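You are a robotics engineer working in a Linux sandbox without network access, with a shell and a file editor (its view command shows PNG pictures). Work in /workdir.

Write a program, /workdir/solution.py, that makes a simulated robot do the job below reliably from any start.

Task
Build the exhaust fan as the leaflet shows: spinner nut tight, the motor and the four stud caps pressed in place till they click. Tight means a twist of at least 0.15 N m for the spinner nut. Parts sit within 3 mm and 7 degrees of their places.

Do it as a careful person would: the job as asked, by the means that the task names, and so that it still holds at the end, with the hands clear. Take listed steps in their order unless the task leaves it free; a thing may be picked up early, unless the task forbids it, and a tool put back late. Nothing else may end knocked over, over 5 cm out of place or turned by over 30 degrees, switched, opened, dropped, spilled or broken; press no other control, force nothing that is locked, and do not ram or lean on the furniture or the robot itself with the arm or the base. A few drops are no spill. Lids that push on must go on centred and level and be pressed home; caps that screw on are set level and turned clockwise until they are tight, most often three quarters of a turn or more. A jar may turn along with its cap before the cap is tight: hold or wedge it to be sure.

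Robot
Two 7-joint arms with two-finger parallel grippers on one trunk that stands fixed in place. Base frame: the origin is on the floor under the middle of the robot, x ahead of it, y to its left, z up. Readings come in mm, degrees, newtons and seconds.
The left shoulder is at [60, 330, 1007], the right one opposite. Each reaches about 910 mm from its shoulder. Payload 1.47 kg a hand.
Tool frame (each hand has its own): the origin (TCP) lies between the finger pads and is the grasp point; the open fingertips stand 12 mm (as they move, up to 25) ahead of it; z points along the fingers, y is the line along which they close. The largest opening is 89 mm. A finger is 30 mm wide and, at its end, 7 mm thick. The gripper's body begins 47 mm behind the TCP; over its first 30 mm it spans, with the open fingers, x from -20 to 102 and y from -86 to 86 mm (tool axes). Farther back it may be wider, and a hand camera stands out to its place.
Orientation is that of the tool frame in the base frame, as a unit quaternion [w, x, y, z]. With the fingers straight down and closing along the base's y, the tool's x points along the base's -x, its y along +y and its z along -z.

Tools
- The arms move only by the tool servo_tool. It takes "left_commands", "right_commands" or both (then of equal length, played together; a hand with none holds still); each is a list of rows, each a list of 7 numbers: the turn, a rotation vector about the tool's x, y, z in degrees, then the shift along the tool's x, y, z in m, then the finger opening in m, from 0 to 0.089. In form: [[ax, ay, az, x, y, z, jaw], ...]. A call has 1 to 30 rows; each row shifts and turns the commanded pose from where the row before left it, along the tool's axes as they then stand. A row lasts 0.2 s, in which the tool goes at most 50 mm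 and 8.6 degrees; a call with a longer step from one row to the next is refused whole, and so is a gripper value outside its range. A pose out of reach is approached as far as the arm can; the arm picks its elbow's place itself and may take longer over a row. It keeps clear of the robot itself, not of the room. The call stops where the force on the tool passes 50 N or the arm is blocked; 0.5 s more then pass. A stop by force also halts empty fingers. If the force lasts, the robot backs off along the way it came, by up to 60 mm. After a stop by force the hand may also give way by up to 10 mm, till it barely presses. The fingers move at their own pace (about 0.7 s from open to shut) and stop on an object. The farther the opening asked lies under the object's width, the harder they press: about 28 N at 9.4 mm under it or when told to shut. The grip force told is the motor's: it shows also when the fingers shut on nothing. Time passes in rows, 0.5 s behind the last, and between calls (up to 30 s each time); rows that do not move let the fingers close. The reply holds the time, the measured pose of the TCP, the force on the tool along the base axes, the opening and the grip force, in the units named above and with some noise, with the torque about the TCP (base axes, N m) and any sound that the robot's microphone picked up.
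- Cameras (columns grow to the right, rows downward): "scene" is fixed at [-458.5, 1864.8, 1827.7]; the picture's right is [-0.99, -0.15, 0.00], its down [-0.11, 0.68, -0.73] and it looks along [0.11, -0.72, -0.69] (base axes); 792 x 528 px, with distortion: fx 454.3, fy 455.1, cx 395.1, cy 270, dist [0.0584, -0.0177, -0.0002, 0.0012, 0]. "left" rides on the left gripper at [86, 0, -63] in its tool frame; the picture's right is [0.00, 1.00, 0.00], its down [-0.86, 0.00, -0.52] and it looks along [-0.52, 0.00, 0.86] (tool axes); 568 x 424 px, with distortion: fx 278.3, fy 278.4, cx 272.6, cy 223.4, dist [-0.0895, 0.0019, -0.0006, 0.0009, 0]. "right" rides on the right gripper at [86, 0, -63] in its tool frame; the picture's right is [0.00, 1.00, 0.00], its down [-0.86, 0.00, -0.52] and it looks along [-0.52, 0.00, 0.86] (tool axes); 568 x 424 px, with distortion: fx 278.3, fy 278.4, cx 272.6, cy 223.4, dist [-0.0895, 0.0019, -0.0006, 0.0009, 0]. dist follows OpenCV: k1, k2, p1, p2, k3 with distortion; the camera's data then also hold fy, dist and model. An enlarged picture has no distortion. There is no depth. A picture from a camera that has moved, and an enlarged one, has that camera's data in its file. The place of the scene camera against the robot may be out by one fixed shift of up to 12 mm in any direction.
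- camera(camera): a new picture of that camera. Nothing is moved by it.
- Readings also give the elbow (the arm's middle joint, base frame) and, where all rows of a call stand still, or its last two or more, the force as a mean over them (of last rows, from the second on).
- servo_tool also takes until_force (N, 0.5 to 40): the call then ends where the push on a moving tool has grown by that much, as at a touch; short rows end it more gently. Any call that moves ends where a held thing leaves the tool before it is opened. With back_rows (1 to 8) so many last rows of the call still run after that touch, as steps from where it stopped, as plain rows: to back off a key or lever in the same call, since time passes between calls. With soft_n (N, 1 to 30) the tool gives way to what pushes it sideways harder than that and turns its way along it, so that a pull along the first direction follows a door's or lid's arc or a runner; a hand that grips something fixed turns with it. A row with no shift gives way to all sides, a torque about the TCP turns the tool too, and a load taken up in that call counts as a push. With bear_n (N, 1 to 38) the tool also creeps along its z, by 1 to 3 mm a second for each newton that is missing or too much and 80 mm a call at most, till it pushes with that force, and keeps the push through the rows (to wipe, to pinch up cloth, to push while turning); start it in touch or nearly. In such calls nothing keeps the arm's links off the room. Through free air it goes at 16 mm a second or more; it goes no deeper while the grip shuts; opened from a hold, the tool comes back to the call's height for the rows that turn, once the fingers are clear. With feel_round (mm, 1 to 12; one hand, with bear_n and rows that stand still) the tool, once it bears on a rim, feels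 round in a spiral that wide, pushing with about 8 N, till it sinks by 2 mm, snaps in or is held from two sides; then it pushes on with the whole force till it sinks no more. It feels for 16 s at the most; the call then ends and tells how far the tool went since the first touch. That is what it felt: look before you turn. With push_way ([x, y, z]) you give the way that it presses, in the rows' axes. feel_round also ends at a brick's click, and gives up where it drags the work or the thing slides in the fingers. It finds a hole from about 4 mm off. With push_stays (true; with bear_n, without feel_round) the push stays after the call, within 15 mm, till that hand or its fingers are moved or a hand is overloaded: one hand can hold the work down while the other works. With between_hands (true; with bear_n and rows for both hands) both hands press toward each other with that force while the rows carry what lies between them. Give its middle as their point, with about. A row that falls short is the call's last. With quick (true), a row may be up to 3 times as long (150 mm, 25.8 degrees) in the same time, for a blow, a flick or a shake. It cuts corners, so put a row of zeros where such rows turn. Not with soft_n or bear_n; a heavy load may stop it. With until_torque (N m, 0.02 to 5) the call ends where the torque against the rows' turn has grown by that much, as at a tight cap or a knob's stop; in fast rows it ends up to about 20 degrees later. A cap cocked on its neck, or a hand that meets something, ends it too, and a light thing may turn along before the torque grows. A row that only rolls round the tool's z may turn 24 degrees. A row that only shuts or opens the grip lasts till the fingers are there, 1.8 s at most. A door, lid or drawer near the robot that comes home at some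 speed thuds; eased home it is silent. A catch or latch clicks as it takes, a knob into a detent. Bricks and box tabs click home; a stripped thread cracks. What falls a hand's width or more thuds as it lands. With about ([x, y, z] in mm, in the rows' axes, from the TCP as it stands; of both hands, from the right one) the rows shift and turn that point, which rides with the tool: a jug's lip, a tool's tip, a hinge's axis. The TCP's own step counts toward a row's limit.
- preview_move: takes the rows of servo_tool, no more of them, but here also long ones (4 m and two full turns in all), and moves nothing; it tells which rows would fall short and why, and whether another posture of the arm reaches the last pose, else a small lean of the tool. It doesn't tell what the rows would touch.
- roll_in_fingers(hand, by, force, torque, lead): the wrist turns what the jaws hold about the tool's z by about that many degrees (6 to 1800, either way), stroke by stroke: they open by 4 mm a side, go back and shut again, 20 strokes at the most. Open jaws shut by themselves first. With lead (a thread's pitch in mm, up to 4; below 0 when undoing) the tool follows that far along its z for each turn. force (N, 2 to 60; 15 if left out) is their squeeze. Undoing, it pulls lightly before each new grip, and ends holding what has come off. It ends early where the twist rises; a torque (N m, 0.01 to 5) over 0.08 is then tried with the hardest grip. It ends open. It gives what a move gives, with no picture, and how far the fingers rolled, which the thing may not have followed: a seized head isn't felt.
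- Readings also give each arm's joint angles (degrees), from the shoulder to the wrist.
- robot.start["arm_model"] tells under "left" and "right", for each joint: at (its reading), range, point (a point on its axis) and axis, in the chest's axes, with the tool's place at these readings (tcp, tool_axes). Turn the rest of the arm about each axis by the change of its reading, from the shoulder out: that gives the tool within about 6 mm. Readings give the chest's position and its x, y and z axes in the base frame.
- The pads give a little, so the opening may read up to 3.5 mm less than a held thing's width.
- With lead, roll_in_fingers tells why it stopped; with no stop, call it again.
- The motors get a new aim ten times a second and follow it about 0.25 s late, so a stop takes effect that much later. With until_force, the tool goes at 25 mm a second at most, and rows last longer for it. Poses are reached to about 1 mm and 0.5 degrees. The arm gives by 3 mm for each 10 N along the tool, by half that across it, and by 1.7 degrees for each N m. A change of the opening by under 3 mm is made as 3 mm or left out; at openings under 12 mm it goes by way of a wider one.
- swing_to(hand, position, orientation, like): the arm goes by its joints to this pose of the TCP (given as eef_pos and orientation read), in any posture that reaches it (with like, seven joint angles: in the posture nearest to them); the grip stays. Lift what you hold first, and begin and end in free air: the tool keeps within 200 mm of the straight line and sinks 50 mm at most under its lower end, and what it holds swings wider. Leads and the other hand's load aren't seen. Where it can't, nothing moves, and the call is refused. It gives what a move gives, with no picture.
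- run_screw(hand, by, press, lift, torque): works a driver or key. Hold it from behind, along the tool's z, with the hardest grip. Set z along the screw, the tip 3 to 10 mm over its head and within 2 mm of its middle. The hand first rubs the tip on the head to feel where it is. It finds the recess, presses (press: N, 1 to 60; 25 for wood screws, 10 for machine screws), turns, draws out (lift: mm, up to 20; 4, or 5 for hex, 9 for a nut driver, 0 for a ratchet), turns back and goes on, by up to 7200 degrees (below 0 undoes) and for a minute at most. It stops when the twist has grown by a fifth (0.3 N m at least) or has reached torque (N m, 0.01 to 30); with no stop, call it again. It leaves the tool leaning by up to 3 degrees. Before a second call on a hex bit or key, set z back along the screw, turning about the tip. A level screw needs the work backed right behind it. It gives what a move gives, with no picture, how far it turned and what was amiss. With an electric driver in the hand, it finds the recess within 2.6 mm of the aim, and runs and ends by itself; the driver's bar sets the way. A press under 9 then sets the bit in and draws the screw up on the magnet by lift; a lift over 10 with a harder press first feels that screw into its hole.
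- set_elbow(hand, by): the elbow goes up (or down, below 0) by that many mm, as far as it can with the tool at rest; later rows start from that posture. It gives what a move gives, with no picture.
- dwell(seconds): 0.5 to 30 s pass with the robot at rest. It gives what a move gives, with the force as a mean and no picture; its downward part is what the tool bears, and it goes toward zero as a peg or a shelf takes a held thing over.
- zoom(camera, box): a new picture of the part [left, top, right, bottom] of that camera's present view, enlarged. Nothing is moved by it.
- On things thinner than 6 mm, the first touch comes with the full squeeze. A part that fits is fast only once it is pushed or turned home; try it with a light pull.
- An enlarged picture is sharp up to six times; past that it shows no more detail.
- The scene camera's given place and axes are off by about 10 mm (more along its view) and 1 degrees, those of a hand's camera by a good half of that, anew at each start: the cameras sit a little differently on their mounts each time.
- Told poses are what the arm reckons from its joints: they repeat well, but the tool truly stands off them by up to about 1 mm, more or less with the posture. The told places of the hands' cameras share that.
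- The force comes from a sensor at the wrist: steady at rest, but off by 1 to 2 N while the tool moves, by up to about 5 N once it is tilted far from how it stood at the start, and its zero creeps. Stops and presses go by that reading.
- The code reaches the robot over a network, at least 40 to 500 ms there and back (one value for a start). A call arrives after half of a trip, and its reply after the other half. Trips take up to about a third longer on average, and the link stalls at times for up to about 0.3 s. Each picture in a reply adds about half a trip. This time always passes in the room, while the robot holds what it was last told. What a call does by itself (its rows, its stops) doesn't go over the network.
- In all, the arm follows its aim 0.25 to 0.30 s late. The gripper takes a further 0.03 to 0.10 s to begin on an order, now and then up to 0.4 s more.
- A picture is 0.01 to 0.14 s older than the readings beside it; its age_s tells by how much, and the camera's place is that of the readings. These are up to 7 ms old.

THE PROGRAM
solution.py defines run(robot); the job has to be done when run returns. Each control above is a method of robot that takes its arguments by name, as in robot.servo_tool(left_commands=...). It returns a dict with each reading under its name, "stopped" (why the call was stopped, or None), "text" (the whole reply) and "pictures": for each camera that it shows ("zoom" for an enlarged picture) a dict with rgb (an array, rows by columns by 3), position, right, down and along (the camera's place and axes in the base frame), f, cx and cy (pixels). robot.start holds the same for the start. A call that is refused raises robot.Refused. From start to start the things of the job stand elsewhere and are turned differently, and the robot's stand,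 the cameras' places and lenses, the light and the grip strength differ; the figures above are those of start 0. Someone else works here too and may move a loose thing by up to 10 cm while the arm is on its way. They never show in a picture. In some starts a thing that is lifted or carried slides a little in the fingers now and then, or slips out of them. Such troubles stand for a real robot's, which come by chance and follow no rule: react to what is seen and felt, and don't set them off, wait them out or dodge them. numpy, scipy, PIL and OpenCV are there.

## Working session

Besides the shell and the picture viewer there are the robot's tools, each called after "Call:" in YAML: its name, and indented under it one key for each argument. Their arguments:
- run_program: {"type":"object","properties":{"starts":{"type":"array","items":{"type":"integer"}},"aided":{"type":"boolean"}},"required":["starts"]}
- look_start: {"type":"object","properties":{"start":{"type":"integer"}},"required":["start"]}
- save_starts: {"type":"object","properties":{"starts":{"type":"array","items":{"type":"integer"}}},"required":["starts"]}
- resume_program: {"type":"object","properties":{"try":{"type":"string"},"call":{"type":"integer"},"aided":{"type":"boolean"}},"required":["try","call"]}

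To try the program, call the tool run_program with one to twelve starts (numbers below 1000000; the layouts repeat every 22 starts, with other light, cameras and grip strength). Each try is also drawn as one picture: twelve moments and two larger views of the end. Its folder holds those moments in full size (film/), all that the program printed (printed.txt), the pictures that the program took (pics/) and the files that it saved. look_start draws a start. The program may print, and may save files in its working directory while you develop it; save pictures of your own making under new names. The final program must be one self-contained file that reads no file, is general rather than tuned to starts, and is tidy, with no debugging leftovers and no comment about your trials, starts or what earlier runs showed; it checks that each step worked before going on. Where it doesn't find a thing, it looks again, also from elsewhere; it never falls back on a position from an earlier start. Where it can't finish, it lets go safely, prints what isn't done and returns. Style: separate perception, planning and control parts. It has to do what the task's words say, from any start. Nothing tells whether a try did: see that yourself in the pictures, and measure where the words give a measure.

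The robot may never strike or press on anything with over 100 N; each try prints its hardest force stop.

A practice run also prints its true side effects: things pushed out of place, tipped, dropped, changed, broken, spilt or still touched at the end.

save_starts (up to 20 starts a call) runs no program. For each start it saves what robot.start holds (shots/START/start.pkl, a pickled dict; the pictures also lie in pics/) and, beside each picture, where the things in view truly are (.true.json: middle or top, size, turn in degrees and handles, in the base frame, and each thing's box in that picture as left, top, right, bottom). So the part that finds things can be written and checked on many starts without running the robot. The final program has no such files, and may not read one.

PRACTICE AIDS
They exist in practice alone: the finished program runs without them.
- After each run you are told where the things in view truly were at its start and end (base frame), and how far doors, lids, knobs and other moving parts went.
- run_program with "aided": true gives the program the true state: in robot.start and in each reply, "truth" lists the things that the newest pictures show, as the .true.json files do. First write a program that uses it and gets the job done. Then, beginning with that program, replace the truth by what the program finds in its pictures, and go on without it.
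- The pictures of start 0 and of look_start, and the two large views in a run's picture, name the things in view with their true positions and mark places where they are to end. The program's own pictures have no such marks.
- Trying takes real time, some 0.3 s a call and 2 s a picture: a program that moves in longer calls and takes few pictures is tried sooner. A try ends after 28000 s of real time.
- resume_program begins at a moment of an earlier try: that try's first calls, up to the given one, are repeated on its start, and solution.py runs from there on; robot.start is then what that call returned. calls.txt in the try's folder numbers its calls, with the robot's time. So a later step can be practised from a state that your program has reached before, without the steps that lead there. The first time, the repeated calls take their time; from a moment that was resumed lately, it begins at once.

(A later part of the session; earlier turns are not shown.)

```bash
cd /workdir; cat src/40_survey.py src/50_plan.py src/60_control.py
```

```text
# ======================================================================================
# Perception: finding things from above
# ======================================================================================

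FACING = -90.0              # of a part's alike sides, the one nearest to this yaw counts as its front
FARTHEST = 880.0            # how far from a shoulder things are looked for


def in_reach(points):
    away = [np.hypot(*np.moveaxis(points[..., :2] - shoulder[:2], -1, 0)) for shoulder in SHOULDERS.values()]
    return np.min(away, axis=0) < FARTHEST


def measure_wood(view, table):
    """Sets the camera's colour cast from the commonest warmth, which is the table's."""
    pixels = np.moveaxis(np.indices(view.size[::-1])[::-1], 0, -1)
    counts, edges = np.histogram(view.warmth[in_reach(view.on_level(pixels, table))], np.arange(-0.5, 1.5, 0.02))
    view.mount.wood_warmth = edges[np.convolve(counts, np.ones(5), "same").argmax()] + 0.01


def facing(kind, place, yaw=FACING):
    if lean_of(place) > 45:
        return place
    return min((place @ turn for turn in kind.alike), key=lambda p: abs(wrap(yaw_of(p) - yaw)))


def search_frame(view, table):
    """The best fit of the frame anywhere in a wide view."""
    middle = view.on_level(view.centre, table)
    guesses = [Body(FRAME.shape, pose(middle + UP * lift, yaw), (200, 200, 10, 0.5, 0.5, 10))
               for yaw in range(0, 90, 5) for lift in (-10, 0, 10)]
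    return best_match(view, guesses, 220, tries=4)


def emblem(kind):
    """What shows of a part in its colour."""
    return KNOB if kind is GUARD else kind.shape


def may_be(kind, area):
    """Whether a patch of an area (mm2) can be a part of a kind."""
    size = np.prod(np.ptp(emblem(kind).corners[:, :2], axis=0))
    return size / 5 < area < size * 2 + 400


def unexplained(view, colour, scene, radius):
    """Areas and places of the patches of a colour, near the view's middle, that no known part accounts for."""
    middle = view.on_level(view.centre, scene.table)
    scale = view.scale_at(middle)
    known = [Body(emblem(part.kind), part.pose) if part.socket else part
             for part in scene.others(scene.frame) if part.kind.colour is colour or not part.socket]
    disc = cv2.getStructuringElement(cv2.MORPH_ELLIPSE, (2 * int(3.5 * scale) + 1,) * 2)
    mask = np.uint8(view.shows(colour)) & ~cv2.dilate(view.cover([*known, *view.fingers]), disc)
    _, _, stats, pixels = cv2.connectedComponentsWithStats(cv2.morphologyEx(mask, cv2.MORPH_OPEN, disc))
    patches = [(area / scale ** 2, view.on_level(pixel, scene.table + 15))
               for area, pixel in zip(stats[1:, 4], pixels[1:])]
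    return [(area, point) for area, point in sorted(patches, key=lambda patch: -patch[0])
            if flat_distance(point, middle) < radius and in_reach(point) and scene.chart.on_table(point)]


def stances(kind):
    """The ways a part can stand or lie, each about the middle of what shows from above, with that middle's height."""
    for fall in ((0, 0, 0), *kind.fallen):
        lying = pose(axes=rotation(fall)) @ pose(-emblem(kind).cloud.mean(axis=0))
        period = 360 if 0 < lean_of(lying) < 180 else kind.symmetry or 1
        height = -carry(lying, kind.shape.corners)[:, 2].min()
        yield [pose(yaw=turn) @ lying for turn in range(0, period, 12)], height


def colour_share(view, kind, body):
    """How much of a body's pixels have its colour."""
    cover = cv2.erode(view.cover([Body(emblem(kind), body.pose)]), np.ones((5, 5))) > 0
    cover &= view.cover(view.fingers) == 0
    return (view.shows(kind.colour) & cover).sum() / max(cover.sum(), 50)


def identify(view, pixel, kinds, scene):
    """The part that fits best around a pixel, or None."""
    best, found = GOOD_FIT, None
    for kind in kinds:
        radius = 6 + np.ptp(emblem(kind).corners[:, 0]) / 5
        for number, (poses, height) in enumerate(stances(kind)):
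            middle = scene.landing(view, pixel, height)
            guesses = [Body(kind.shape, pose(middle) @ place, (15, 15, 3, 3, 3, 15)) for place in poses]
            body = best_match(view, guesses, radius, tries=2, reaches=WIDE_REACHES)
            merit = body.support * min(1.0, colour_share(view, kind, body) / 0.85) ** 2 * (0.92 if number else 1)
            if merit > best:
                best, found = merit, Part(kind, facing(kind, body.pose))
    return found


# ======================================================================================
# Planning
# ======================================================================================

EASY_STRETCH, FULL_STRETCH = 612.0, 634.0
FULL_ROLL = 145.0
UPRIGHT_REACH = 692.0       # how far from the left shoulder the fan's axis may be
FINGER_PLAY = 12.0          # how much wider than a part the fingers open


def wrist_roll(side, tool):
    """How far the wrist has to roll from the middle of its range."""
    return wrap(heading_of(tool) - bearing(tool[:3, 3] - SHOULDERS[side]))


def stretch(side, tool):
    """The distance from shoulder to wrist that a tool pose asks for."""
    x, y, z = carry(inverse(tool), SHOULDERS[side])
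    return np.hypot(np.hypot(x, y) - 76, z + 247)


def viewpoint(point, distance, heading, tilt):
    """The tool pose from which the camera looks straight at a point."""
    axes = attitude(heading, tilt)
    return pose(point - axes @ carry(CAMERA_IN_TOOL, UP * distance), axes=axes)


def fingertip_pose(grip, turn, tilt, ahead):
    """The tool's pose in the part's frame, with the middle of the fingertips `ahead` of the grip's centre."""
    tip = pose([grip.centre, 0, grip.floor + FINGER_HALF_WIDTH * np.sin(np.radians(tilt))], axes=attitude(turn, tilt))
    return shifted(tip, ahead * direction(turn)) @ pose(-UP * tip_reach(grip.width))


def grasp_pose(grip, turn, tilt):
    return fingertip_pose(grip, turn, tilt, 4 * np.sin(np.radians(tilt)))


def thumb_pose(thumb, turn, tilt):
    """Tilted fingers press with their lowest corner."""
    return fingertip_pose(thumb, turn, tilt, FINGER_HALF_WIDTH * np.cos(np.radians(tilt)) if tilt else 0.0)


def clearance(tool, shut, opened, points):
    """How far points stay from the gripper while its fingers go between two openings."""
    if not len(points):
        return np.inf
    x, y, z = carry(inverse(tool), points).T
    side, back = np.abs(y), z - max(tip_reach(shut), tip_reach(opened))
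    gaps = [np.maximum.reduce([np.abs(x) - half_width, shut / 2 - side, side - opened / 2 - thickness, back + start])
            for half_width, thickness, start in ((FINGER_HALF_WIDTH, 7, 0), (7.8, 14, 8), (16, 30, 38))]
    gaps += [np.maximum.reduce([x - 110, rear - x, side - 86, z + start]) for rear, start in ((-20, 47), (-55, 77))]
    return float(np.min(gaps))


def reach_cost(side, tool):
    length, roll = stretch(side, shifted(tool, UP * 20)), abs(wrist_roll(side, tool))
    if length > FULL_STRETCH or roll > FULL_ROLL:
        return np.inf
    return max(0.0, length - EASY_STRETCH) / 12 + (roll / 110) ** 2


def pose_cost(side, tool, width, obstacles):
    """How awkward it is to work the fingers at a tool pose; infinite where it can't be done."""
    cost = reach_cost(side, tool)
    if np.isfinite(cost):
        room = clearance(tool, width, width + FINGER_PLAY, obstacles)
        cost = cost + max(0.0, 4 - room) / 2 if room > 0.2 else np.inf
    return cost


@dataclass(frozen=True)
class Transfer:
    """How one hand takes a part to a goal; `hold` is the tool's pose in the part's frame."""

    cost: float
    grip: Grip = None
    hold: np.ndarray = None
    goal: np.ndarray = None


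@lru_cache(maxsize=None)
def holds_of(kind):
    """The grips, tool poses and costs that don't meet the part itself."""
    holds = []
    for grip in kind.grips:
        for turn, tilt in product(grip.turns, range(0, grip.steepest + 1, 5)):
            hold = grasp_pose(grip, turn, tilt)
            if clearance(hold, grip.width + 2, grip.width + FINGER_PLAY, kind.shape.cloud) > 0.5:
                holds.append((grip, hold, grip.flaw + tilt / 15))
    return holds


def hold_costs(side, kind, place, obstacles):
    """The cost of each hold (rows) from each of the part's alike sides (columns) at a place."""
    obstacles = nearby(obstacles, place[:3, 3], 190)
    bottom = carry(place, kind.shape.corners)[:, 2].min()
    ground = np.array(list(product(range(-40, 41, 4), range(-40, 41, 4), [0]))) + [*place[:2, 3], bottom - 1]
    obstacles = np.vstack([obstacles[obstacles[:, 2] > bottom], ground])
    return np.array([[pose_cost(side, place @ turn @ hold, grip.width, obstacles) for turn in kind.alike]
                     for grip, hold, _ in holds_of(kind)])


def best_transfer(kind, taking, leaving, goal):
    """The cheapest hold for both ends. A part that isn't round rather keeps the way it faces."""
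    turned_over = 3.0 * (kind.symmetry > 0) * (1 - np.eye(len(kind.alike)))
    own = np.array([cost for _, _, cost in holds_of(kind)])
    costs = own[:, None, None] + taking[:, :, None] + leaving[:, None, :] + turned_over
    index, first, last = np.unravel_index(costs.argmin(), costs.shape)
    grip, hold, _ = holds_of(kind)[index]
    return Transfer(costs.min(), grip, kind.alike[first] @ hold, goal @ kind.alike[last] @ inverse(kind.alike[first]))


def socket_pose(scene, socket):
    return scene.first(socket.host).pose @ socket.place


def parking_places(scene, kind, obstacles):
    """Poses on bare table in easy reach of both hands, where a part can stand with room for the fingers."""
    centre = kind.shape.corners.mean(axis=0) * [1, 1, 0]
    radius = np.hypot(*(kind.shape.corners - centre)[:, :2].T).max()
    spots = scene.chart.free_spots()
    spots = spots[spots[:, 2] > 0.75 * radius]
    if not len(spots):
        return []
    away = np.max([np.hypot(*(spots[:, :2] - shoulder[:2]).T) for shoulder in SHOULDERS.values()], axis=0)
    merit = np.minimum(spots[:, 2], radius + 15) - np.maximum(away - 650, 0) / 2 - away / 50
    for spot in spots[np.argsort(-merit)]:
        if not len(nearby(obstacles, spot, radius + 8)):
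            return [pose([*spot[:2], scene.table], yaw) @ pose(-centre)
                    for yaw in (range(-180, 180, 30) if kind.symmetry else (0,))]
    return []


def plan_route(scene, part, socket):
    """The hand that takes the part next, and how: the left to its socket, or the right to a parking place."""
    kind, obstacles, start = part.kind, scene.obstacles(part), settled(part.pose)
    goal = socket_pose(scene, socket)
    leaving = hold_costs("left", kind, shifted(goal, UP * socket.release), obstacles)
    leaving[[180 - lean_of(hold) > socket.steepest + 1 for _, hold, _ in holds_of(kind)]] = np.inf
    direct = best_transfer(kind, hold_costs("left", kind, start, obstacles), leaving, goal)
    options = [(direct.cost, "left", direct)]
    if direct.cost > 5:
        taking = hold_costs("right", kind, start, obstacles)
        for place in parking_places(scene, kind, obstacles):
            fetch = best_transfer(kind, taking, hold_costs("right", kind, place, obstacles), place)
            if np.isfinite(fetch.cost):
                parked = hold_costs("left", kind, fetch.goal @ kind.rest[0], obstacles)
                onward = best_transfer(kind, parked, leaving, goal)
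                options.append((fetch.cost + onward.cost + 2, "right", fetch))
    cost, side, transfer = min(options, key=lambda option: option[0])
    if not np.isfinite(cost):
        raise Setback(f"no way to take the {kind.name}")
    return side, transfer


def plan_thumb(scene, part):
    """The tool pose at which the fingertips touch a fitted part from above."""
    thumb, obstacles = part.socket.thumb, nearby(scene.obstacles(part), part.position, 190)
    options = []
    for turn, heading, tilt in product(part.kind.alike, thumb.turns, range(0, thumb.steepest + 1, 5)):
        tool = level(part.pose) @ turn @ thumb_pose(thumb, heading, tilt)
        room = clearance(shifted(tool, UP * 2), thumb.width, thumb.width, obstacles)
        options.append((reach_cost("left", tool) + tilt / 10 + (0 if room > 0.5 else 100), tool))
    return min(options, key=lambda option: option[0])[1]


def travel_level(start, target, hanging, radius, obstacles):
    """The lowest height at which the TCP may cross, with `hanging` mm below it out to `radius`."""
    way = (target - start)[:2]
    share = np.clip((obstacles[:, :2] - start[:2]) @ way / max(way @ way, 1e-6), 0, 1)
    aside = np.hypot(*(obstacles[:, :2] - start[:2] - share[:, None] * way).T)
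    return max(obstacles[aside < radius + 12, 2].max(initial=0) + hanging + 12,
               obstacles[aside < 160, 2].max(initial=0))


def peek_offset(kind, tool):
    """A step aside after which the held part no longer hides its socket from the camera."""
    if kind in (GUARD, CAP):
        return np.zeros(3)
    across = direction(heading_of(tool) + 90)
    inward = -np.sign(across @ (tool[:3, 3] - SHOULDERS["left"]))
    return inward * across * 38 if kind is VANE else -direction(heading_of(tool)) * 30


def socket_surroundings(host, socket):
    if socket.kind is CAP:
        return carry(host.pose @ socket.place, oblong(35, 35, 0))
    return carry(host.pose, oblong(42, 42, 8)) if socket.kind is MOTOR else host.corners


def inspection_pose(point):
    heading = bearing(point - SHOULDERS["left"])
    poses = [viewpoint(point, 170, heading, tilt) for tilt in range(0, 50, 5)]
    return next((tool for tool in poses if stretch("left", tool) < FULL_STRETCH - 6), poses[-1])


def plan_drag(scene):
    """The tool pose on the frame's ring and the shift that bring the fan within the left hand's upright reach."""
    frame = scene.frame
    toward = (SHOULDERS["left"] - frame.position) * [1, 1, 0]
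    away = np.linalg.norm(toward)
    if away <= UPRIGHT_REACH:
        return None
    wanted = np.clip(away - 40, UPRIGHT_REACH - 14, UPRIGHT_REACH - 2)
    fan = [part for part in scene.parts if part is frame or part.socket]
    others = cKDTree(scene.obstacles(*fan)[:, :2])
    outline = carry(frame.pose, frame.shape.cloud)[:, :2]
    options = []
    for swerve in range(-40, 41, 5):
        way = direction(bearing(toward) + swerve)
        ahead = toward @ way
        length = ahead - np.sqrt(ahead ** 2 - away ** 2 + wanted ** 2)
        room = min(others.query(outline + way[:2] * length * share)[0].min() for share in (0.5, 1))
        options.append((length + 2 * max(0.0, 8 - room), way, length))
    _, way, length = min(options, key=lambda option: option[0])
    tool = pose(frame.position + way * RING_RADIUS + UP * 57, axes=attitude(bearing(-way) + 90))
    return tool, way * length


# ======================================================================================
# Control: one hand and its camera
# ======================================================================================

FINEST_SCALE = 9.0          # pixels per millimetre


class Hand:
    """An arm, its gripper and its camera. Its poses are in the frame of its own pictures."""

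    def __init__(self, robot, side):
        self.robot, self.side = robot, side
        self.reply = robot.start
        self.lens = robot.start["pictures"][side]
        self.mount = Mount()
        self.offset = np.zeros(3)
        self.aim = None                     # what the next rows count from, if not the measured pose
        self.clicks = 0
        self.opening = min(self.gap, FULL_OPENING)
        self.roll_sign = np.sign(robot.start["arm_model"][side]["axis"][6][2])
        self.rest = pose([660, 1.08 * SHOULDERS[side][1], 960], axes=attitude(0, 20))

    def reading(self, name):
        return np.array(self.reply[f"{self.side}_{name}"], float)

    @property
    def pose(self):
        axes = Rotation.from_quat(np.roll(self.reading("orientation"), -1)).as_matrix()
        return pose(self.reading("eef_pos") + self.offset, axes=axes)

    @property
    def position(self):
        return self.pose[:3, 3]

    @property
    def gap(self):
        return float(self.reading("finger_gap"))

    @property
    def roll(self):
        """The wrist's roll, not wrapped."""
        joint = self.roll_sign * self.reading("joint angles")[6]
        return joint + wrap(wrist_roll(self.side, self.pose) - joint)

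    def rows_to(self, target, step, keep_roll):
        """Rows along a straight line, turning the way that keeps the wrist inside its range."""
        start = self.pose if self.aim is None else self.aim
        turn = wrap(heading_of(target) - heading_of(start))
        if not keep_roll:
            turn += 360 * round((wrist_roll(self.side, target) - self.roll - turn) / 360)
        lean = rotation_vector(start[:3, :3].T @ rotation(-UP * turn) @ target[:3, :3])
        way = target[:3, 3] - start[:3, 3]
        count = int(np.ceil(max(np.linalg.norm(way) / step, (abs(turn) + np.linalg.norm(lean)) / 8, 1)))
        stations = [pose(start[:3, 3] + way * s, axes=rotation(UP * turn * s) @ start[:3, :3] @ rotation(lean * s))
                    for s in np.linspace(0, 1, count + 1)]
        steps = [inverse(a) @ b for a, b in zip(stations, stations[1:])]
        return [self.row(s[:3, 3], rotation_vector(s)) for s in steps]

    def row(self, shift=(0, 0, 0), turn=(0, 0, 0)):
        return [float(value) for value in (*turn, *np.divide(shift, 1000), self.opening / 1000)]

    def play(self, rows, **options):
        """Plays rows; tells whether they ran to their end."""
        for first in range(0, len(rows), 30):
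            self.reply = self.robot.servo_tool(**{f"{self.side}_commands": rows[first:first + 30]}, **options)
            self.clicks += any(line.startswith("heard") and ("snap" in line or "click" in line)
                               for line in self.reply["text"].splitlines())
            if self.reply["stopped"]:
                self.aim = None
                return False
        return True

    def move(self, target, step=40.0, opening=None, keep_roll=False, guard=None):
        """Goes to a pose; with `guard` (N), no farther than to a touch of that force.

        A small miss is half jitter, so the next move makes up for only half of it.
        """
        if opening is not None:
            self.opening = min(opening, FULL_OPENING)
        if not self.play(self.rows_to(target, step, keep_roll), **({"until_force": guard} if guard else {})):
            return False
        miss = departure(self.pose, target)
        distance = np.linalg.norm(miss[:3])
        self.aim = nudged(target, miss / 2) if distance < 1 else target if guard else None
        return distance < 2.5

    def go(self, target, step=40.0, opening=None, keep_roll=False):
        """A move through free air that has to arrive."""
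        self.move(target, step, opening, keep_roll)
        if self.reply["stopped"] or np.linalg.norm(self.position - target[:3, 3]) > 10:
            raise Setback(f"the {self.side} hand did not get there: {self.reply['stopped'] or 'out of reach'}")

    def swing_to_rest(self):
        """Goes to the rest in the posture with the elbow straight up, where it stays off the furniture."""
        self.aim = None
        orientation = np.roll(Rotation.from_matrix(self.rest[:3, :3]).as_quat(), 1)
        try:
            self.reply = self.robot.swing_to(hand=self.side, position=self.rest[:3, 3].tolist(),
                                             orientation=orientation.tolist(), like=ELBOW_UP)
        except self.robot.Refused:
            self.move(pose(self.rest[:3, 3], axes=self.pose[:3, :3]), keep_roll=True)
            self.move(self.rest)
            self.reply = self.robot.set_elbow(hand=self.side, by=100)

    def lift(self, height, step=10.0):
        return self.move(shifted(self.pose, UP * height), step, keep_roll=True)

    def press(self, force):
        """Presses straight down with a force and lets up again.

        The arm gives way about its shoulder, so the aim swings about the shoulder too.
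        """
        start, shoulder = self.pose, SHOULDERS[self.side]
        outward = start[:3, 3] - shoulder
        axis = unit(np.cross(UP, outward))

        def aim(depth):
            turn = rotation(axis * np.degrees(depth / np.linalg.norm(outward)))
            return pose(shoulder, axes=turn) @ pose(-shoulder) @ start

        stages = [(10 + 1.4 * force, {"until_force": min(force, 40)})]
        if force > 40:
            stages.insert(0, (3 + force - 40, {}))
        for depth, options in stages:
            if not self.play(self.rows_to(aim(depth), 2.4, True), **options):
                break
            self.aim = aim(depth)

    def screw_down(self, torque, pitch):
        """Turns what the fingers hold onto its thread; tells whether the twist rose to the torque."""
        self.play([self.row()] * 3, bear_n=3)
        self.play([self.row(turn=(0, 0, 10))] * 9, bear_n=4, until_torque=0.1)
        self.play([self.row()] * 3, bear_n=1)
        for _ in range(5):
            self.reply = self.robot.roll_in_fingers(hand=self.side, by=720, force=20, torque=torque, lead=pitch)
            self.aim, self.opening = None, self.gap
            if self.reply["stopped"] or "stopped" in self.reply["text"]:
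                return "torque asked" in self.reply["text"]
        return False

    def ease(self):
        """Takes the aim back to where the tool stands, so that the arm no longer pushes."""
        if self.aim is not None and np.linalg.norm(self.aim[:3, 3] - self.position) > 1:
            self.move(self.pose, step=5, keep_roll=True)

    def grip(self, opening):
        self.opening = min(opening, FULL_OPENING)
        self.play([self.row()])
        return self.gap

    def look(self, points=None, margin=0.0):
        """An enlarged picture that covers the points with a margin (mm), or the camera's whole field."""
        size = np.array(self.lens["rgb"].shape[1::-1])
        low, high = np.zeros(2), size
        if points is not None:
            local = carry(inverse(self.pose @ CAMERA_IN_TOOL @ self.mount.error), points)
            local[:, 2] = np.maximum(local[:, 2], 20.0)
            slopes = np.clip(local[:, :2] / local[:, 2:], -1.3, 1.3)
            slopes *= 1 + self.lens.get("dist", [0])[0] * (slopes ** 2).sum(axis=1, keepdims=True)
            pixels = self.lens["f"] * slopes + [self.lens["cx"], self.lens["cy"]]
            ends = np.clip([pixels.min(axis=0), pixels.max(axis=0)], 0, size)
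            half = (ends[1] - ends[0]) / 2 + margin * self.lens["f"] / local[:, 2].mean()
            zoom = min(6.0, FINEST_SCALE * local[:, 2].mean() / self.lens["f"])
            half = size * np.clip((half / size).max(), 0.5 / zoom, 0.5)
            middle = np.clip(ends.mean(axis=0), half, size - half)
            low, high = middle - half, middle + half
        reply = self.robot.zoom(camera=self.side, box=[int(round(edge)) for edge in (*low, *high)])
        view = View(reply["pictures"]["zoom"], self.mount, self.gap)
        self.offset = view.tool[:3, 3] - self.reading("eef_pos")
        return view
```

```bash
cd /workdir; cat src/70_job.py; cat dev/lg.sh dev/lib.py dev/ov.py dev/sub.py
```

```text
# ======================================================================================
# Control: moving about, looking around and handling parts
# ======================================================================================

STATIONS = [("left", 360), ("right", -180), ("left", 100), ("right", -40), ("left", 230), ("right", -400),
            ("left", 580)]


@dataclass
class Load:
    """A part in a hand; `hold` is the tool's pose in the part's frame, `origin` where the part was taken."""

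    hand: Hand
    part: Part
    hold: np.ndarray
    origin: np.ndarray

    @property
    def pose(self):
        return self.hand.pose @ inverse(self.hold)

    @property
    def held(self):
        return any(grip.width - 4 < self.hand.gap < grip.width + 2 for grip in self.part.kind.grips)

    def check(self):
        if not self.held:
            raise Setback(f"the {self.part.kind.name} is not in the fingers")


class Handler:
    def __init__(self, robot):
        self.left, self.right = Hand(robot, "left"), Hand(robot, "right")
        self.hands = {"left": self.left, "right": self.right}
        self.scene = Scene()
        self.load = None

    def prepare(self, hand):
        """Takes a hand to its rest and calibrates its camera on its fingers."""
        hand.swing_to_rest()
        for tilt in (20, 5, 35):
            hand.move(pose(hand.rest[:3, 3], axes=attitude(0, tilt)))
            views = []
            for opening in (30, 80):
                hand.grip(opening)
                hand.play([hand.row()])
                tips = list(product((-16, 16), (-opening / 2 - 10, opening / 2 + 10), (-5, tip_reach(opening))))
                views.append(hand.look(carry(hand.pose, tips), 15))
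            if calibrate(views):
                return

    def withdraw(self, hand):
        if flat_distance(hand.position, hand.rest[:3, 3]) > 20 or hand.position[2] < self.scene.table + 130:
            hand.lift(max(0.0, self.scene.table + 140 - hand.position[2]), step=25)
            hand.move(hand.rest)
            if np.abs(hand.reading("joint angles")[[0, 2]]).max() > 15:
                hand.swing_to_rest()

    def travel(self, hand, target, opening=None):
        """Takes the empty hand to a pose, over everything on the table, once the other hand is out of the way."""
        self.withdraw(self.right if hand is self.left else self.left)
        height = travel_level(hand.position, target[:3, 3], 50, 70, self.scene.obstacles())
        if hand.position[2] < height - 1:
            hand.lift(height - hand.position[2], step=25)
        hand.go(shifted(target, UP * max(0.0, height - target[2, 3])), opening=opening)
        if target[2, 3] < height - 1:
            hand.go(target, step=20)

    def overlook(self, side, y):
        """Takes a camera straight above the table; gives its whole view, which goes into the chart."""
        hand, scene = self.hands[side], self.scene
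        self.travel(hand, viewpoint([670, y, scene.table], 310, 0, CAMERA_PITCH), opening=FULL_OPENING)
        view = hand.look()
        if hand.mount.wood_warmth is None:
            measure_wood(view, scene.table)
        scene.chart.add(view, scene.table)
        return view

    def find_frame(self):
        scene = self.scene
        for side, y in STATIONS[2:5]:
            rough = search_frame(self.overlook(side, y), scene.table)
            if scene.frame is None:
                scene.parts.append(Part(FRAME, level(facing(FRAME, rough.pose))))
            frame = scene.frame
            frame.local = level(facing(FRAME, rough.pose, yaw_of(frame.pose)))
            body = sight_frame(self.hands[side], frame, scene.others(frame))
            if body.support > GOOD_FIT:
                frame.local, scene.table = level(body.pose), body.pose[2, 3]
                return
        raise Setback("the frame is not seen")

    def survey(self):
        """Finds the frame and every loose part anew, from more places as long as some are missing."""
        scene = self.scene
        scene.forget_loose()
        self.find_frame()
        for number, (side, y) in enumerate(STATIONS):
            if number >= 2 and not scene.missing():
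                break
            hand, middle = self.hands[side], [680, y, scene.table]
            self.overlook(side, y)
            for opening in (FULL_OPENING, 0):
                hand.grip(opening)
                view = hand.look(carry(pose(middle), oblong(180, 220, 0)))
                scene.chart.add(view, scene.table)
                self.name_patches(hand, view)

    def name_patches(self, hand, view):
        """Looks closely at each patch of a view that may be a missing part."""
        scene = self.scene
        for colour in (ORANGE, GREY):
            for area, point in unexplained(view, colour, scene, 280):
                kinds = [kind for kind in scene.missing() if kind.colour is colour and may_be(kind, area)]
                known = any(flat_distance(point, part.corners.mean(axis=0)) < 12 for part in scene.parts
                            if part.kind in kinds and part.socket is None)
                if kinds and not known:
                    close = hand.look([point], 125 if GUARD in kinds else 35 + np.sqrt(area) / 2)
                    part = identify(close, close.project(point), kinds, scene)
                    if part:
                        scene.parts.append(part)

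    def pick(self, hand, part, transfer):
        """Grips a loose part."""
        kind, grip, others = part.kind, transfer.grip, self.scene.others(part)

        def above(height):
            return settled(part.pose) @ pose(UP * (kind.height - grip.floor + height)) @ transfer.hold

        self.travel(hand, above(50), opening=70)
        self.scene.note(part, sight_standing(hand, part, others, 12))
        hand.go(above(6), 20, grip.width + FINGER_PLAY)
        self.scene.note(part, sight_closely(hand, part, others))
        if not hand.move(settled(part.pose) @ transfer.hold, step=5, guard=8):
            raise Setback(f"the fingers don't get down beside the {kind.name}")
        hand.grip(0)
        self.load = Load(hand, part, inverse(part.pose) @ hand.pose, part.pose)
        self.load.check()

    def take_across(self, place):
        """Carries the held part to a pose, just clear of what stands on the way."""
        load = self.load
        hand, target = load.hand, place @ load.hold
        corners = carry(place, load.part.shape.corners) - target[:3, 3]
        hanging = hand.position[2] - load.pose[2, 3] + 8
        radius = max(np.hypot(*corners[:, :2].T).max(), hand.gap / 2 + 25)
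        height = travel_level(hand.position, target[:3, 3], hanging, radius, self.scene.obstacles(load.part))
        height = max(height, target[2, 3])
        if hand.position[2] < height - 1:
            hand.go(shifted(hand.pose, UP * (height - hand.position[2])), step=10, keep_roll=True)
            load.check()
        hand.go(shifted(target, UP * (height - target[2, 3])), step=25)
        load.check()
        if target[2, 3] < height - 1:
            hand.go(target, step=10)
            load.check()

    def measure_hold(self):
        load = self.load
        self.scene.note(load.part, sight_held(load.hand, load.part, load.hold))
        load.hold = inverse(load.part.pose) @ load.hand.pose

    def put_down(self, place):
        load = self.load
        self.take_across(shifted(place, UP * 20))
        with suppress(Setback):
            self.measure_hold()
        load.hand.move(shifted(place @ load.hold, -UP), step=4, guard=10)
        load.part.local = level(load.pose) @ load.part.kind.rest[0]
        self.let_go()

    def let_go(self):
        hand, part = self.load.hand, self.load.part
        self.load = None
        hand.ease()
        hand.grip(hand.gap + FINGER_PLAY)
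        hand.lift(max(20.0, part.corners[:, 2].max() + 35 - hand.position[2]), step=15)

    def free_hands(self):
        """Puts back what is held and takes both hands up, away from the table."""
        if self.load and self.load.held:
            with suppress(Setback):
                self.put_down(self.load.origin)
        if self.load and self.load.held:
            self.load.hand.move(shifted(self.load.hand.pose, -UP * 150), step=5, keep_roll=True, guard=6)
            self.let_go()
        self.load = None
        for hand in self.hands.values():
            hand.ease()
            if hand.opening == 0 and hand.gap > 2:
                hand.grip(hand.gap + FINGER_PLAY)
            self.withdraw(hand)


# ======================================================================================
# Control: building the fan
# ======================================================================================

PLACE_TOLERANCE, LEAN_TOLERANCE = 3.0, 10.0
NUT_TORQUE, NUT_PITCH = 0.22, 1.0
PRESSES = [(25, 0), (40, 0), (48, 1.5), (48, -1.5)]     # force, and how far ahead of the part's middle
NUDGES = [(0, 0, 0), (0, 0, 0), (0.8, 0, 0), (-0.8, 0, 0), (0, 0.8, 0), (0, -0.8, 0)]
MOST_EFFORTS = 3
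MOST_SETBACKS = 14


class Builder(Handler):
    def draw_near(self):
        """Draws the frame by its ring to where the left hand can work on it upright."""
        hand, scene = self.left, self.scene
        for _ in range(2):
            plan = plan_drag(scene)
            if plan is None or any(part.kind is VANE and part.socket for part in scene.parts):
                return
            tool, shift = plan
            self.travel(hand, shifted(tool, UP * 20), opening=20)
            if not hand.move(tool, step=5, guard=8):
                raise Setback("the fingers don't get down over the frame's ring")
            if hand.grip(0) < 1.5:
                raise Setback("the frame's ring is not in the fingers")
            start = hand.position
            hand.move(shifted(hand.pose, shift), step=5, keep_roll=True, guard=20)
            scene.frame.local = shifted(scene.frame.local, (hand.position - start) * [1, 1, 0])
            hand.ease()
            hand.grip(20)
            hand.lift(30)
            self.travel(hand, shifted(inspection_pose(scene.frame.position), UP * 60), opening=FULL_OPENING)
            scene.note(scene.frame, sight_frame(hand, scene.frame, scene.others(scene.frame)))

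    def fetch(self, socket):
        """Gets a part for a socket into the left hand; gives the pose that it is to take."""
        for _ in range(4):
            parts = self.scene.loose(socket.kind)
            if not parts:
                raise Setback(f"no loose {socket.kind.name} is seen")
            part = min(parts, key=lambda p: flat_distance(p.position, SHOULDERS["left"]))
            side, transfer = plan_route(self.scene, part, socket)
            self.pick(self.hands[side], part, transfer)
            if side == "left":
                return transfer.goal
            self.put_down(transfer.goal)
        raise Setback(f"the {socket.kind.name} stays out of the left hand's reach")

    def insert(self, socket, goal):
        """Lowers the held part into its socket, measuring anew whenever it catches on the entry."""
        load, scene = self.load, self.scene
        hand, part, host = load.hand, load.part, scene.first(socket.host)
        local = level(inverse(host.pose) @ goal)
        for nudge in NUDGES:
            above = shifted(host.pose @ local, UP * (socket.entry + 22))
            self.take_across(shifted(above, peek_offset(part.kind, above @ load.hold)))
            self.measure_hold()
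            body = fit_host(hand.look(socket_surroundings(host, socket), 6), host, scene.others(host))
            scene.note(host, body)
            home = shifted(level(body.pose @ local) @ load.hold, nudge)
            for height, step in ((socket.entry + 14, 10), (socket.entry + 7, 4)):
                hand.go(shifted(home, UP * height), step)
            clicks = hand.clicks
            if hand.move(shifted(home, UP * (socket.entry + 2.5)), step=2.5, guard=6):
                hand.move(shifted(home, UP * socket.release), step=2.5, guard=6)
            load.check()
            height = hand.position[2] - home[2, 3]
            if height < socket.caught:
                part.host, part.socket, part.local = host, socket, local
                part.fast = hand.clicks > clicks
                self.let_go()
                return part
            hand.lift(socket.entry + 22 - height)
        raise Setback(f"the {part.kind.name} does not go in")

    def inspect(self, part):
        """Looks at a fitted part and what it sits on; gives how high it is over its place, or None if it is off it."""
        hand, scene = self.left, self.scene
        self.travel(hand, inspection_pose(part.position), opening=FULL_OPENING)
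        view = hand.look(np.vstack([carry(part.pose, oblong(45, 45, 0)), part.corners]), 6)
        for base in [scene.frame, *([part.host] if part.host.kind is HUB else [])]:
            seen = fit_host(view, base, scene.others(base))
            scene.note(base, seen)
        body = fit_seated(view, part, scene.others(part))
        off = departure(body.pose, seen.pose @ inverse(base.pose) @ part.pose)
        if part.fast:
            return off[2] if body.support > GOOD_FIT else 0.0
        if body.support < GOOD_FIT:
            part.come_loose(part.pose)
            raise Setback(f"the {part.kind.name} is not seen in its place")
        if np.hypot(*off[:2]) > PLACE_TOLERANCE or lean_of(body.pose) > LEAN_TOLERANCE or off[2] > part.socket.caught:
            part.come_loose(body.pose)
            return None
        return off[2]

    def press_home(self, part, presses, rise):
        """Presses a part with the fingertips, harder each time; tells whether it clicked."""
        hand, tool = self.left, shifted(plan_thumb(self.scene, part), UP * rise)
        self.travel(hand, shifted(tool, UP * 14), opening=part.socket.thumb.width)
        clicks = hand.clicks
        for force, ahead in presses:
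            hand.move(shifted(tool, UP * 3 + ahead * direction(heading_of(tool))), step=5, guard=5)
            hand.press(force)
            hand.ease()
            hand.lift(6)
            if hand.clicks > clicks:
                break
        hand.lift(34)
        return hand.clicks > clicks

    def tighten(self, nut, rise):
        """Screws the nut down; tells whether it is tight."""
        hand, grip = self.left, NUT.grips[0]
        upright = pose(nut.position + UP * rise, bearing(nut.position - SHOULDERS["left"]))
        tool = upright @ grasp_pose(grip, 0, 0)
        self.travel(hand, shifted(tool, UP * 25), opening=grip.width + FINGER_PLAY)
        if not hand.move(tool, step=5, guard=8):
            raise Setback("the fingers don't get down beside the spinner nut")
        if abs(hand.grip(0) - grip.width) > 4:
            raise Setback("the spinner nut is not in the fingers")
        tight = hand.screw_down(NUT_TORQUE, NUT_PITCH)
        hand.grip(grip.width + FINGER_PLAY + 6)
        hand.lift(35)
        return tight

    def complete(self, socket):
        """Fills a socket and works on its part till it is seen to be home and, if need be, is fast."""
        for _ in range(2 * MOST_EFFORTS + 2):
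            part = self.scene.occupant(socket)
            if part is None:
                self.draw_near()
                part = self.insert(socket, self.fetch(socket))
            if part.checked:
                return
            rise = self.inspect(part)
            if rise is None:
                continue
            if socket.fastening == "screw" and rise > 2:
                part.fast = False
            if (part.fast if socket.fastening else rise < 1.5) or part.efforts >= MOST_EFFORTS:
                part.checked = True
                part.faulty = not part.fast if socket.fastening else rise > PLACE_TOLERANCE
                return
            part.efforts += 1
            if socket.fastening == "screw":
                part.fast = self.tighten(part, rise)
            elif socket.fastening == "click":
                part.fast = self.press_home(part, PRESSES, rise)
            else:
                self.press_home(part, [(5 + 5 * part.efforts, 0)], rise)
        raise Setback(f"the {socket.name} does not stay in its place")

    def recover(self):
        """Frees the hands; parts that nothing holds in place yet are to be looked at again."""
        self.free_hands()
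        nut = self.scene.occupant(next(socket for socket in SOCKETS if socket.kind is NUT))
        for part in self.scene.parts:
            if part.kind is VANE and nut is None:
                part.checked = False

    def build(self):
        for hand in self.hands.values():
            self.prepare(hand)
        for _ in range(MOST_SETBACKS):
            try:
                self.survey()
                for socket in SOCKETS:
                    self.complete(socket)
                return
            except Setback as setback:
                print(f"Looking again: {setback}.")
                self.recover()

    def unfinished(self):
        parts = {socket.name: self.scene.occupant(socket) for socket in SOCKETS}
        return [name for name, part in parts.items() if part is None or not part.checked or part.faulty]


def run(robot):
    builder = Builder(robot)
    try:
        builder.build()
    except robot.Refused as refusal:
        print(f"The robot refused a move: {refusal}")
    builder.free_hands()
    unfinished = builder.unfinished()
    print(f"Not done: {', '.join(unfinished)}." if unfinished else "The fan is built.")
#!/bin/bash
# usage: lg.sh run from to  -> condensed log
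sed -e 's/stopped in row/STOP/; s/(\(left\|right\) hand): the force on the tool changed by as much as was asked.*//; s/ servo/ s/; s/until_force/uf/' /workdir/runs/$1*/log.txt | awk -v a=${2:-0} -v b=${3:-99999} '{ if ($1 ~ /^[0-9]+$/) n=$1; if (n>=a && n<=b) print }' | if [ -z "$4" ]; then grep -v " s.*F \[-\?[0-3]\.., -\?[0-3]\.., -\?[0-3]\..\].* g [0-9.]* $"; else cat; fi | cut -c1-${W:-200}
"""dev: loads the src pieces into one namespace, with recording and drawing helpers"""
import glob,pickle,sys,os,time,json
from PIL import Image
SRC=''.join(open(f).read() for f in sorted(glob.glob('/workdir/src/*.py')))
open('/tmp/built_%d.py'%os.getuid(),'w').write(SRC)
exec(compile(SRC,'/tmp/built_%d.py'%os.getuid(),'exec'))
def overlay(view,bodies,hiding=(),k=2,label=None):
    im=cv2.resize(view.rgb,None,fx=k,fy=k,interpolation=cv2.INTER_CUBIC).copy()
    for b in bodies:
        o=Outline(view,b,[x for x in (*bodies,*hiding) if x is not b])
        if len(o.index)==0: continue
        off,cl=o.match(2.5)
        for p,a,c in zip(o.pixels,off,cl):
            col=(0,255,0) if abs(a)<1.5 and c>.4 else (255,0,255)
            cv2.circle(im,(int(((p[0]+.5)*k-.5)*16),int(((p[1]+.5)*k-.5)*16)),9*k,col,-1,cv2.LINE_AA,4)
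    if label: cv2.putText(im,label,(4,14*k),0,.45*k,(255,255,0),k)
    return im
def sheet(ims,cols,out='/tmp/v.png',scale=1):
    h=max(i.shape[0] for i in ims);w=max(i.shape[1] for i in ims)
    W=np.zeros((h*((len(ims)+cols-1)//cols),w*cols,3),np.uint8)
    for k,i in enumerate(ims): W[k//cols*h:k//cols*h+i.shape[0],k%cols*w:k%cols*w+i.shape[1]]=i
    if scale!=1: W=cv2.resize(W,None,fx=scale,fy=scale,interpolation=cv2.INTER_AREA)
    Image.fromarray(W).save(out)
class Recorder:
    def __init__(s,robot):
        s._r=robot; s.start=robot.start; s.Refused=robot.Refused; s.log=[('start',{},dict(robot.start))]
    def __getattr__(s,name):
        f=getattr(s._r,name)
        def call(**kw):
            r=f(**kw); s.log.append((name,kw,dict(r))); return r
        return call
    def save(s): pickle.dump(s.log,open('rec.pkl','wb'))
def fmt(T): return f'{T[:3,3].round(2).tolist()} rv{rotation_vector(T).round(1).tolist()}'
def show(h,tag=''):
    r=h.reply; s=h.side
    extra=[l for l in r['text'].split('\n') if not (l.startswith(('left_','right_','clock','chest','left j','right j')))]
    print(f'{tag:10s}',r['clock'],s[0],h.position.round(1).tolist(),'h%.1f'%heading_of(h.pose),'t%.1f'%(180-lean_of(h.pose)),'F',r[s+'_wrist_force'],'M',r[s+'_moment'],'gap',h.gap,r[s+'_grip_force'],' | '.join(dict.fromkeys(extra))[:330])
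import sys,glob
from PIL import Image
d=sys.argv[1]; lo,hi=int(sys.argv[2]),int(sys.argv[3]); cols=int(sys.argv[4]) if len(sys.argv)>4 else 4; sc=float(sys.argv[5]) if len(sys.argv)>5 else .8
pat=sys.argv[6] if len(sys.argv)>6 else ''
F=[f for f in sorted(glob.glob(f'/workdir/runs/{d}*/o*.jpg')) if lo<=int(f.split('/')[-1][1:5])<=hi and pat in f]
w,h=int(568*sc),int(424*sc); W=Image.new('RGB',(w*cols,h*((len(F)+cols-1)//cols)))
for k,f in enumerate(F): W.paste(Image.open(f).resize((w,h),Image.LANCZOS),(k%cols*w,k//cols*h))
W.save('/tmp/v.png'); print(len(F))
def sub(p,*pairs):
    p=p if p.startswith('/') else '/workdir/src/'+p
    s=open(p).read()
    for a,b in zip(pairs[::2],pairs[1::2]):
        assert a in s,(p,a); s=s.replace(a,b)
    open(p,'w').write(s)
def between(p,a,b,new):
    p=p if p.startswith('/') else '/workdir/src/'+p
    s=open(p).read(); i=s.index(a); j=s.index(b,i+1) if b else len(s)
    open(p,'w').write(s[:i]+new+s[j:])
```

```bash
cd /workdir; ls runs/024_start1 | head -80; grep -E "SETBACK|PICK|SEE identify|SURVEYED|CHECKPOINT|INSPECT" runs/024_start1/log.txt | head -70 | cut -c1-200
```

```text
calls.txt
cp_121.pkl
cp_165.pkl
cp_17.pkl
cp_230.pkl
cp_234.pkl
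cp_265.pkl
cp_268.pkl
cp_299.pkl
cp_302.pkl
cp_333.pkl
cp_336.pkl
cp_366.pkl
cp_369.pkl
cp_400.pkl
cp_403.pkl
cp_434.pkl
cp_437.pkl
cp_467.pkl
cp_470.pkl
cp_501.pkl
cp_504.pkl
cp_52.pkl
cp_536.pkl
cp_539.pkl
cp_570.pkl
cp_573.pkl
cp_605.pkl
cp_608.pkl
cp_639.pkl
cp_75.pkl
film
film.png
log.txt
o0020_000_frame_frame.jpg
o0025_001_identify_guard.jpg
o0026_002_nothing.jpg
o0027_003_nothing.jpg
o0028_004_identify_cap.jpg
o0029_005_identify_cap.jpg
o0030_006_identify_cap.jpg
o0031_007_identify_cap.jpg
o0034_008_nothing.jpg
o0035_009_nothing.jpg
o0042_010_identify_vane.jpg
o0043_011_identify_vane.jpg
o0044_012_identify_vane.jpg
o0045_013_identify_vane.jpg
o0046_014_identify_vane.jpg
o0047_015_identify_motor.jpg
o0048_016_identify_hub.jpg
o0049_017_identify_nut.jpg
o0054_018_standing_motor.jpg
o0056_019_closely_motor.jpg
o0062_020_held_motor.jpg
o0070_021_standing_motor.jpg
o0072_022_closely_motor.jpg
o0078_023_frame_frame.jpg
o0083_024_identify_guard.jpg
o0084_025_nothing.jpg
o0085_026_nothing.jpg
o0086_027_identify_cap.jpg
o0087_028_identify_cap.jpg
o0088_029_identify_cap.jpg
o0089_030_identify_cap.jpg
o0092_031_nothing.jpg
o0099_032_identify_vane.jpg
o0100_033_identify_vane.jpg
o0101_034_identify_vane.jpg
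o0102_035_identify_vane.jpg
o0103_036_identify_vane.jpg
o0104_037_identify_hub.jpg
o0105_038_identify_nut.jpg
o0106_039_nothing.jpg
o0107_040_nothing.jpg
o0110_041_nothing.jpg
o0111_042_nothing.jpg
o0118_043_identify_motor.jpg
o0132_044_frame_frame.jpg
o0134_045_standing_motor.jpg
CHECKPOINT survey 17
       SEE identify guard 0.92 [722.68, 372.87, 744.86] yaw -89.9 lean 0.4 d [0.0, -0.0, -0.0, 0.0, -0.0, 0.0]
       SEE identify nothing ['motor', 'hub', 'spinner nut'] [718. 131. 750.]
       SEE identify nothing ['stud cap'] [673. 127. 750.]
       SEE identify cap 0.95 [590.33, 297.91, 744.77] yaw -94.3 lean 0.4 d [0.0, -0.0, -0.0, 0.0, -0.0, 0.0]
       SEE identify cap 0.87 [590.4, 347.87, 744.81] yaw -88.8 lean 0.2 d [-0.0, 0.0, -0.0, 0.0, 0.0, 0.0]
       SEE identify cap 0.91 [590.41, 397.84, 744.71] yaw -83.5 lean 0.4 d [-0.0, -0.0, -0.0, -0.0, 0.0, 0.0]
       SEE identify cap 0.90 [590.39, 447.87, 744.38] yaw -92.3 lean 0.3 d [0.0, -0.0, -0.0, 0.0, 0.0, -0.0]
       SEE identify nothing ['motor', 'hub', 'spinner nut'] [690. 164. 750.]
       SEE identify nothing ['motor', 'hub', 'spinner nut'] [717. 131. 750.]
       SEE identify vane 0.71 [667.95, -176.13, 747.3] yaw -89.6 lean 7.1 d [0.0, -0.0, -0.0, -0.0, -0.0, 0.0]
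       SEE identify vane 0.99 [669.69, -76.5, 744.66] yaw -90.6 lean 2.0 d [-0.0, 0.0, -0.0, 0.0, 0.0, -0.0]
       SEE identify vane 0.95 [731.46, -77.11, 744.68] yaw -90.6 lean 2.0 d [-0.0, -0.0, -0.0, 0.0, 0.0, 0.0]
       SEE identify vane 0.54 [604.7, -176.17, 749.06] yaw -87.2 lean 16.5 d [0.0, 0.0, -0.0, 0.0, -0.0, 0.0]
       SEE identify vane 0.94 [607.4, -75.82, 744.02] yaw -90.5 lean 2.2 d [-0.0, 0.0, -0.0, 0.0, 0.0, 0.0]
       SEE identify motor 0.80 [799.94, -91.48, 744.41] yaw -90.6 lean 1.4 d [0.0, -0.0, 0.0, 0.0, -0.0, 0.0]
       SEE identify hub 0.81 [798.41, -197.67, 743.86] yaw -90.6 lean 0.1 d [-0.0, 0.0, -0.0, -0.0, 0.0, -0.0]
       SEE identify nut 0.79 [730.51, -197.08, 743.92] yaw -90.6 lean 0.3 d [-0.0, 0.0, -0.0, -0.0, 0.0, -0.0]
SURVEYED table 741.3 missing [] trays 2
CHECKPOINT motor 52
PICK right motor [800. -91. 744.] lean 1 cost 2.0 tilt 25 3 0.0
PICK left motor [545.  12. 740.] lean 0 cost 2.3 tilt 5 8 0.0
SETBACK in pick the motor is not seen where it should be
SETBACK in complete the motor is not seen where it should be
CHECKPOINT survey 75
       SEE identify guard 0.91 [722.82, 372.92, 745.07] yaw -89.9 lean 0.5 d [-0.0, -0.0, -0.0, 0.0, -0.0, 0.0]
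       SEE identify nothing ['motor', 'hub', 'spinner nut'] [718. 129. 750.]
       SEE identify nothing ['stud cap'] [677. 126. 750.]
       SEE identify cap 0.94 [590.51, 297.91, 744.95] yaw -88.6 lean 0.5 d [0.0, -0.0, -0.0, 0.0, 0.0, -0.0]
       SEE identify cap 0.89 [590.53, 347.85, 744.96] yaw -86.0 lean 0.2 d [0.0, -0.0, -0.0, 0.0, -0.0, -0.0]
       SEE identify cap 0.90 [590.53, 397.9, 744.73] yaw -82.7 lean 0.4 d [-0.0, -0.0, -0.0, -0.0, 0.0, 0.0]
       SEE identify cap 0.90 [590.48, 447.87, 744.6] yaw -87.9 lean 0.4 d [-0.0, -0.0, -0.0, -0.0, 0.0, 0.0]
       SEE identify nothing ['motor', 'hub', 'spinner nut'] [717. 131. 750.]
       SEE identify vane 0.88 [667.73, -176.33, 746.18] yaw -90.0 lean 4.3 d [-0.0, -0.0, -0.0, -0.0, -0.0, 0.0]
       SEE identify vane 0.98 [669.23, -76.56, 744.63] yaw -90.6 lean 2.0 d [0.0, 0.0, -0.0, 0.0, 0.0, 0.0]
       SEE identify vane 0.83 [729.98, -76.52, 745.37] yaw -88.8 lean 6.9 d [-0.0, 0.0, -0.0, -0.0, -0.0, -0.0]
       SEE identify vane 0.56 [607.51, -176.46, 742.48] yaw -93.2 lean 2.9 d [-0.0, -0.0, -0.0, 0.0, 0.0, 0.0]
       SEE identify vane 0.94 [607.11, -75.88, 744.16] yaw -90.4 lean 2.3 d [-0.0, -0.0, -0.0, 0.0, 0.0, -0.0]
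       SEE identify hub 0.80 [797.96, -197.72, 744.07] yaw -90.5 lean 0.1 d [0.0, 0.0, -0.0, -0.0, 0.0, -0.0]
       SEE identify nut 0.82 [730.1, -197.12, 743.94] yaw -90.8 lean 0.3 d [-0.0, 0.0, -0.0, -0.0, -0.0, -0.0]
       SEE identify nothing ['motor'] [645.  51. 750.]
       SEE identify nothing ['motor'] [766.  27. 750.]
       SEE identify nothing ['motor'] [646.  51. 750.]
       SEE identify nothing ['motor'] [767.  28. 750.]
       SEE identify motor 0.95 [569.54, 77.03, 740.37] yaw -90.2 lean 0.2 d [0.0, -0.0, -0.0, -0.0, -0.0, 0.0]
SURVEYED table 741.4 missing [] trays 2
CHECKPOINT motor 121
PICK left motor [570.  77. 740.] lean 0 cost 2.0 tilt 0 8 0.0
INSPECTED motor 1.3
INSPECTED motor 0.0
CHECKPOINT hub 165
PICK right hub [ 798. -198.  744.] lean 0 cost 1.7 tilt 15 5.5 5.8
PICK left hub [533.   1. 741.] lean 0 cost 0.1 tilt 0 5.5 1.8
INSPECTED hub -0.8
CHECKPOINT vane 1 230
SETBACK in complete no way to take the vane
CHECKPOINT survey 234
       SEE identify guard 0.92 [722.68, 372.67, 744.66] yaw -89.9 lean 0.5 d [0.0, -0.0, -0.0, 0.0, -0.0, 0.0]
       SEE identify nothing ['spinner nut', 'stud cap'] [683. 169. 750.]
       SEE identify nothing ['stud cap'] [661. 129. 750.]
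       SEE identify cap 0.95 [590.4, 297.67, 744.75] yaw -87.4 lean 0.5 d [-0.0, 0.0, -0.0, 0.0, 0.0, -0.0]
       SEE identify cap 0.91 [590.35, 447.63, 744.19] yaw -87.0 lean 0.2 d [0.0, 0.0, -0.0, -0.0, -0.0, 0.0]
       SEE identify cap 0.90 [590.35, 347.69, 744.54] yaw -86.5 lean 0.2 d [0.0, -0.0, -0.0, -0.0, -0.0, -0.0]
       SEE identify cap 0.93 [590.44, 397.52, 744.55] yaw -90.5 lean 0.3 d [0.0, 0.0, -0.0, 0.0, -0.0, -0.0]
       SEE identify vane 0.89 [668.41, -176.33, 743.85] yaw -90.6 lean 2.2 d [-0.0, 0.0, -0.0, 0.0, -0.0, 0.0]
       SEE identify vane 0.96 [669.2, -76.01, 745.0] yaw -90.2 lean 4.0 d [-0.0, 0.0, -0.0, -0.0, -0.0, 0.0]
       SEE identify vane 0.94 [731.28, -76.94, 744.75] yaw -90.4 lean 2.5 d [0.0, 0.0, -0.0, 0.0, 0.0, -0.0]
       SEE identify vane 0.55 [604.31, -176.18, 748.05] yaw -87.5 lean 16.2 d [0.0, 0.0, -0.0, -0.0, -0.0, 0.0]
       SEE identify vane 0.94 [607.28, -75.71, 744.3] yaw -90.4 lean 2.5 d [0.0, 0.0, -0.0, 0.0, 0.0, 0.0]
       SEE identify nut 0.80 [730.32, -197.02, 744.06] yaw -90.7 lean 0.3 d [-0.0, 0.0, -0.0, -0.0, -0.0, -0.0]
```

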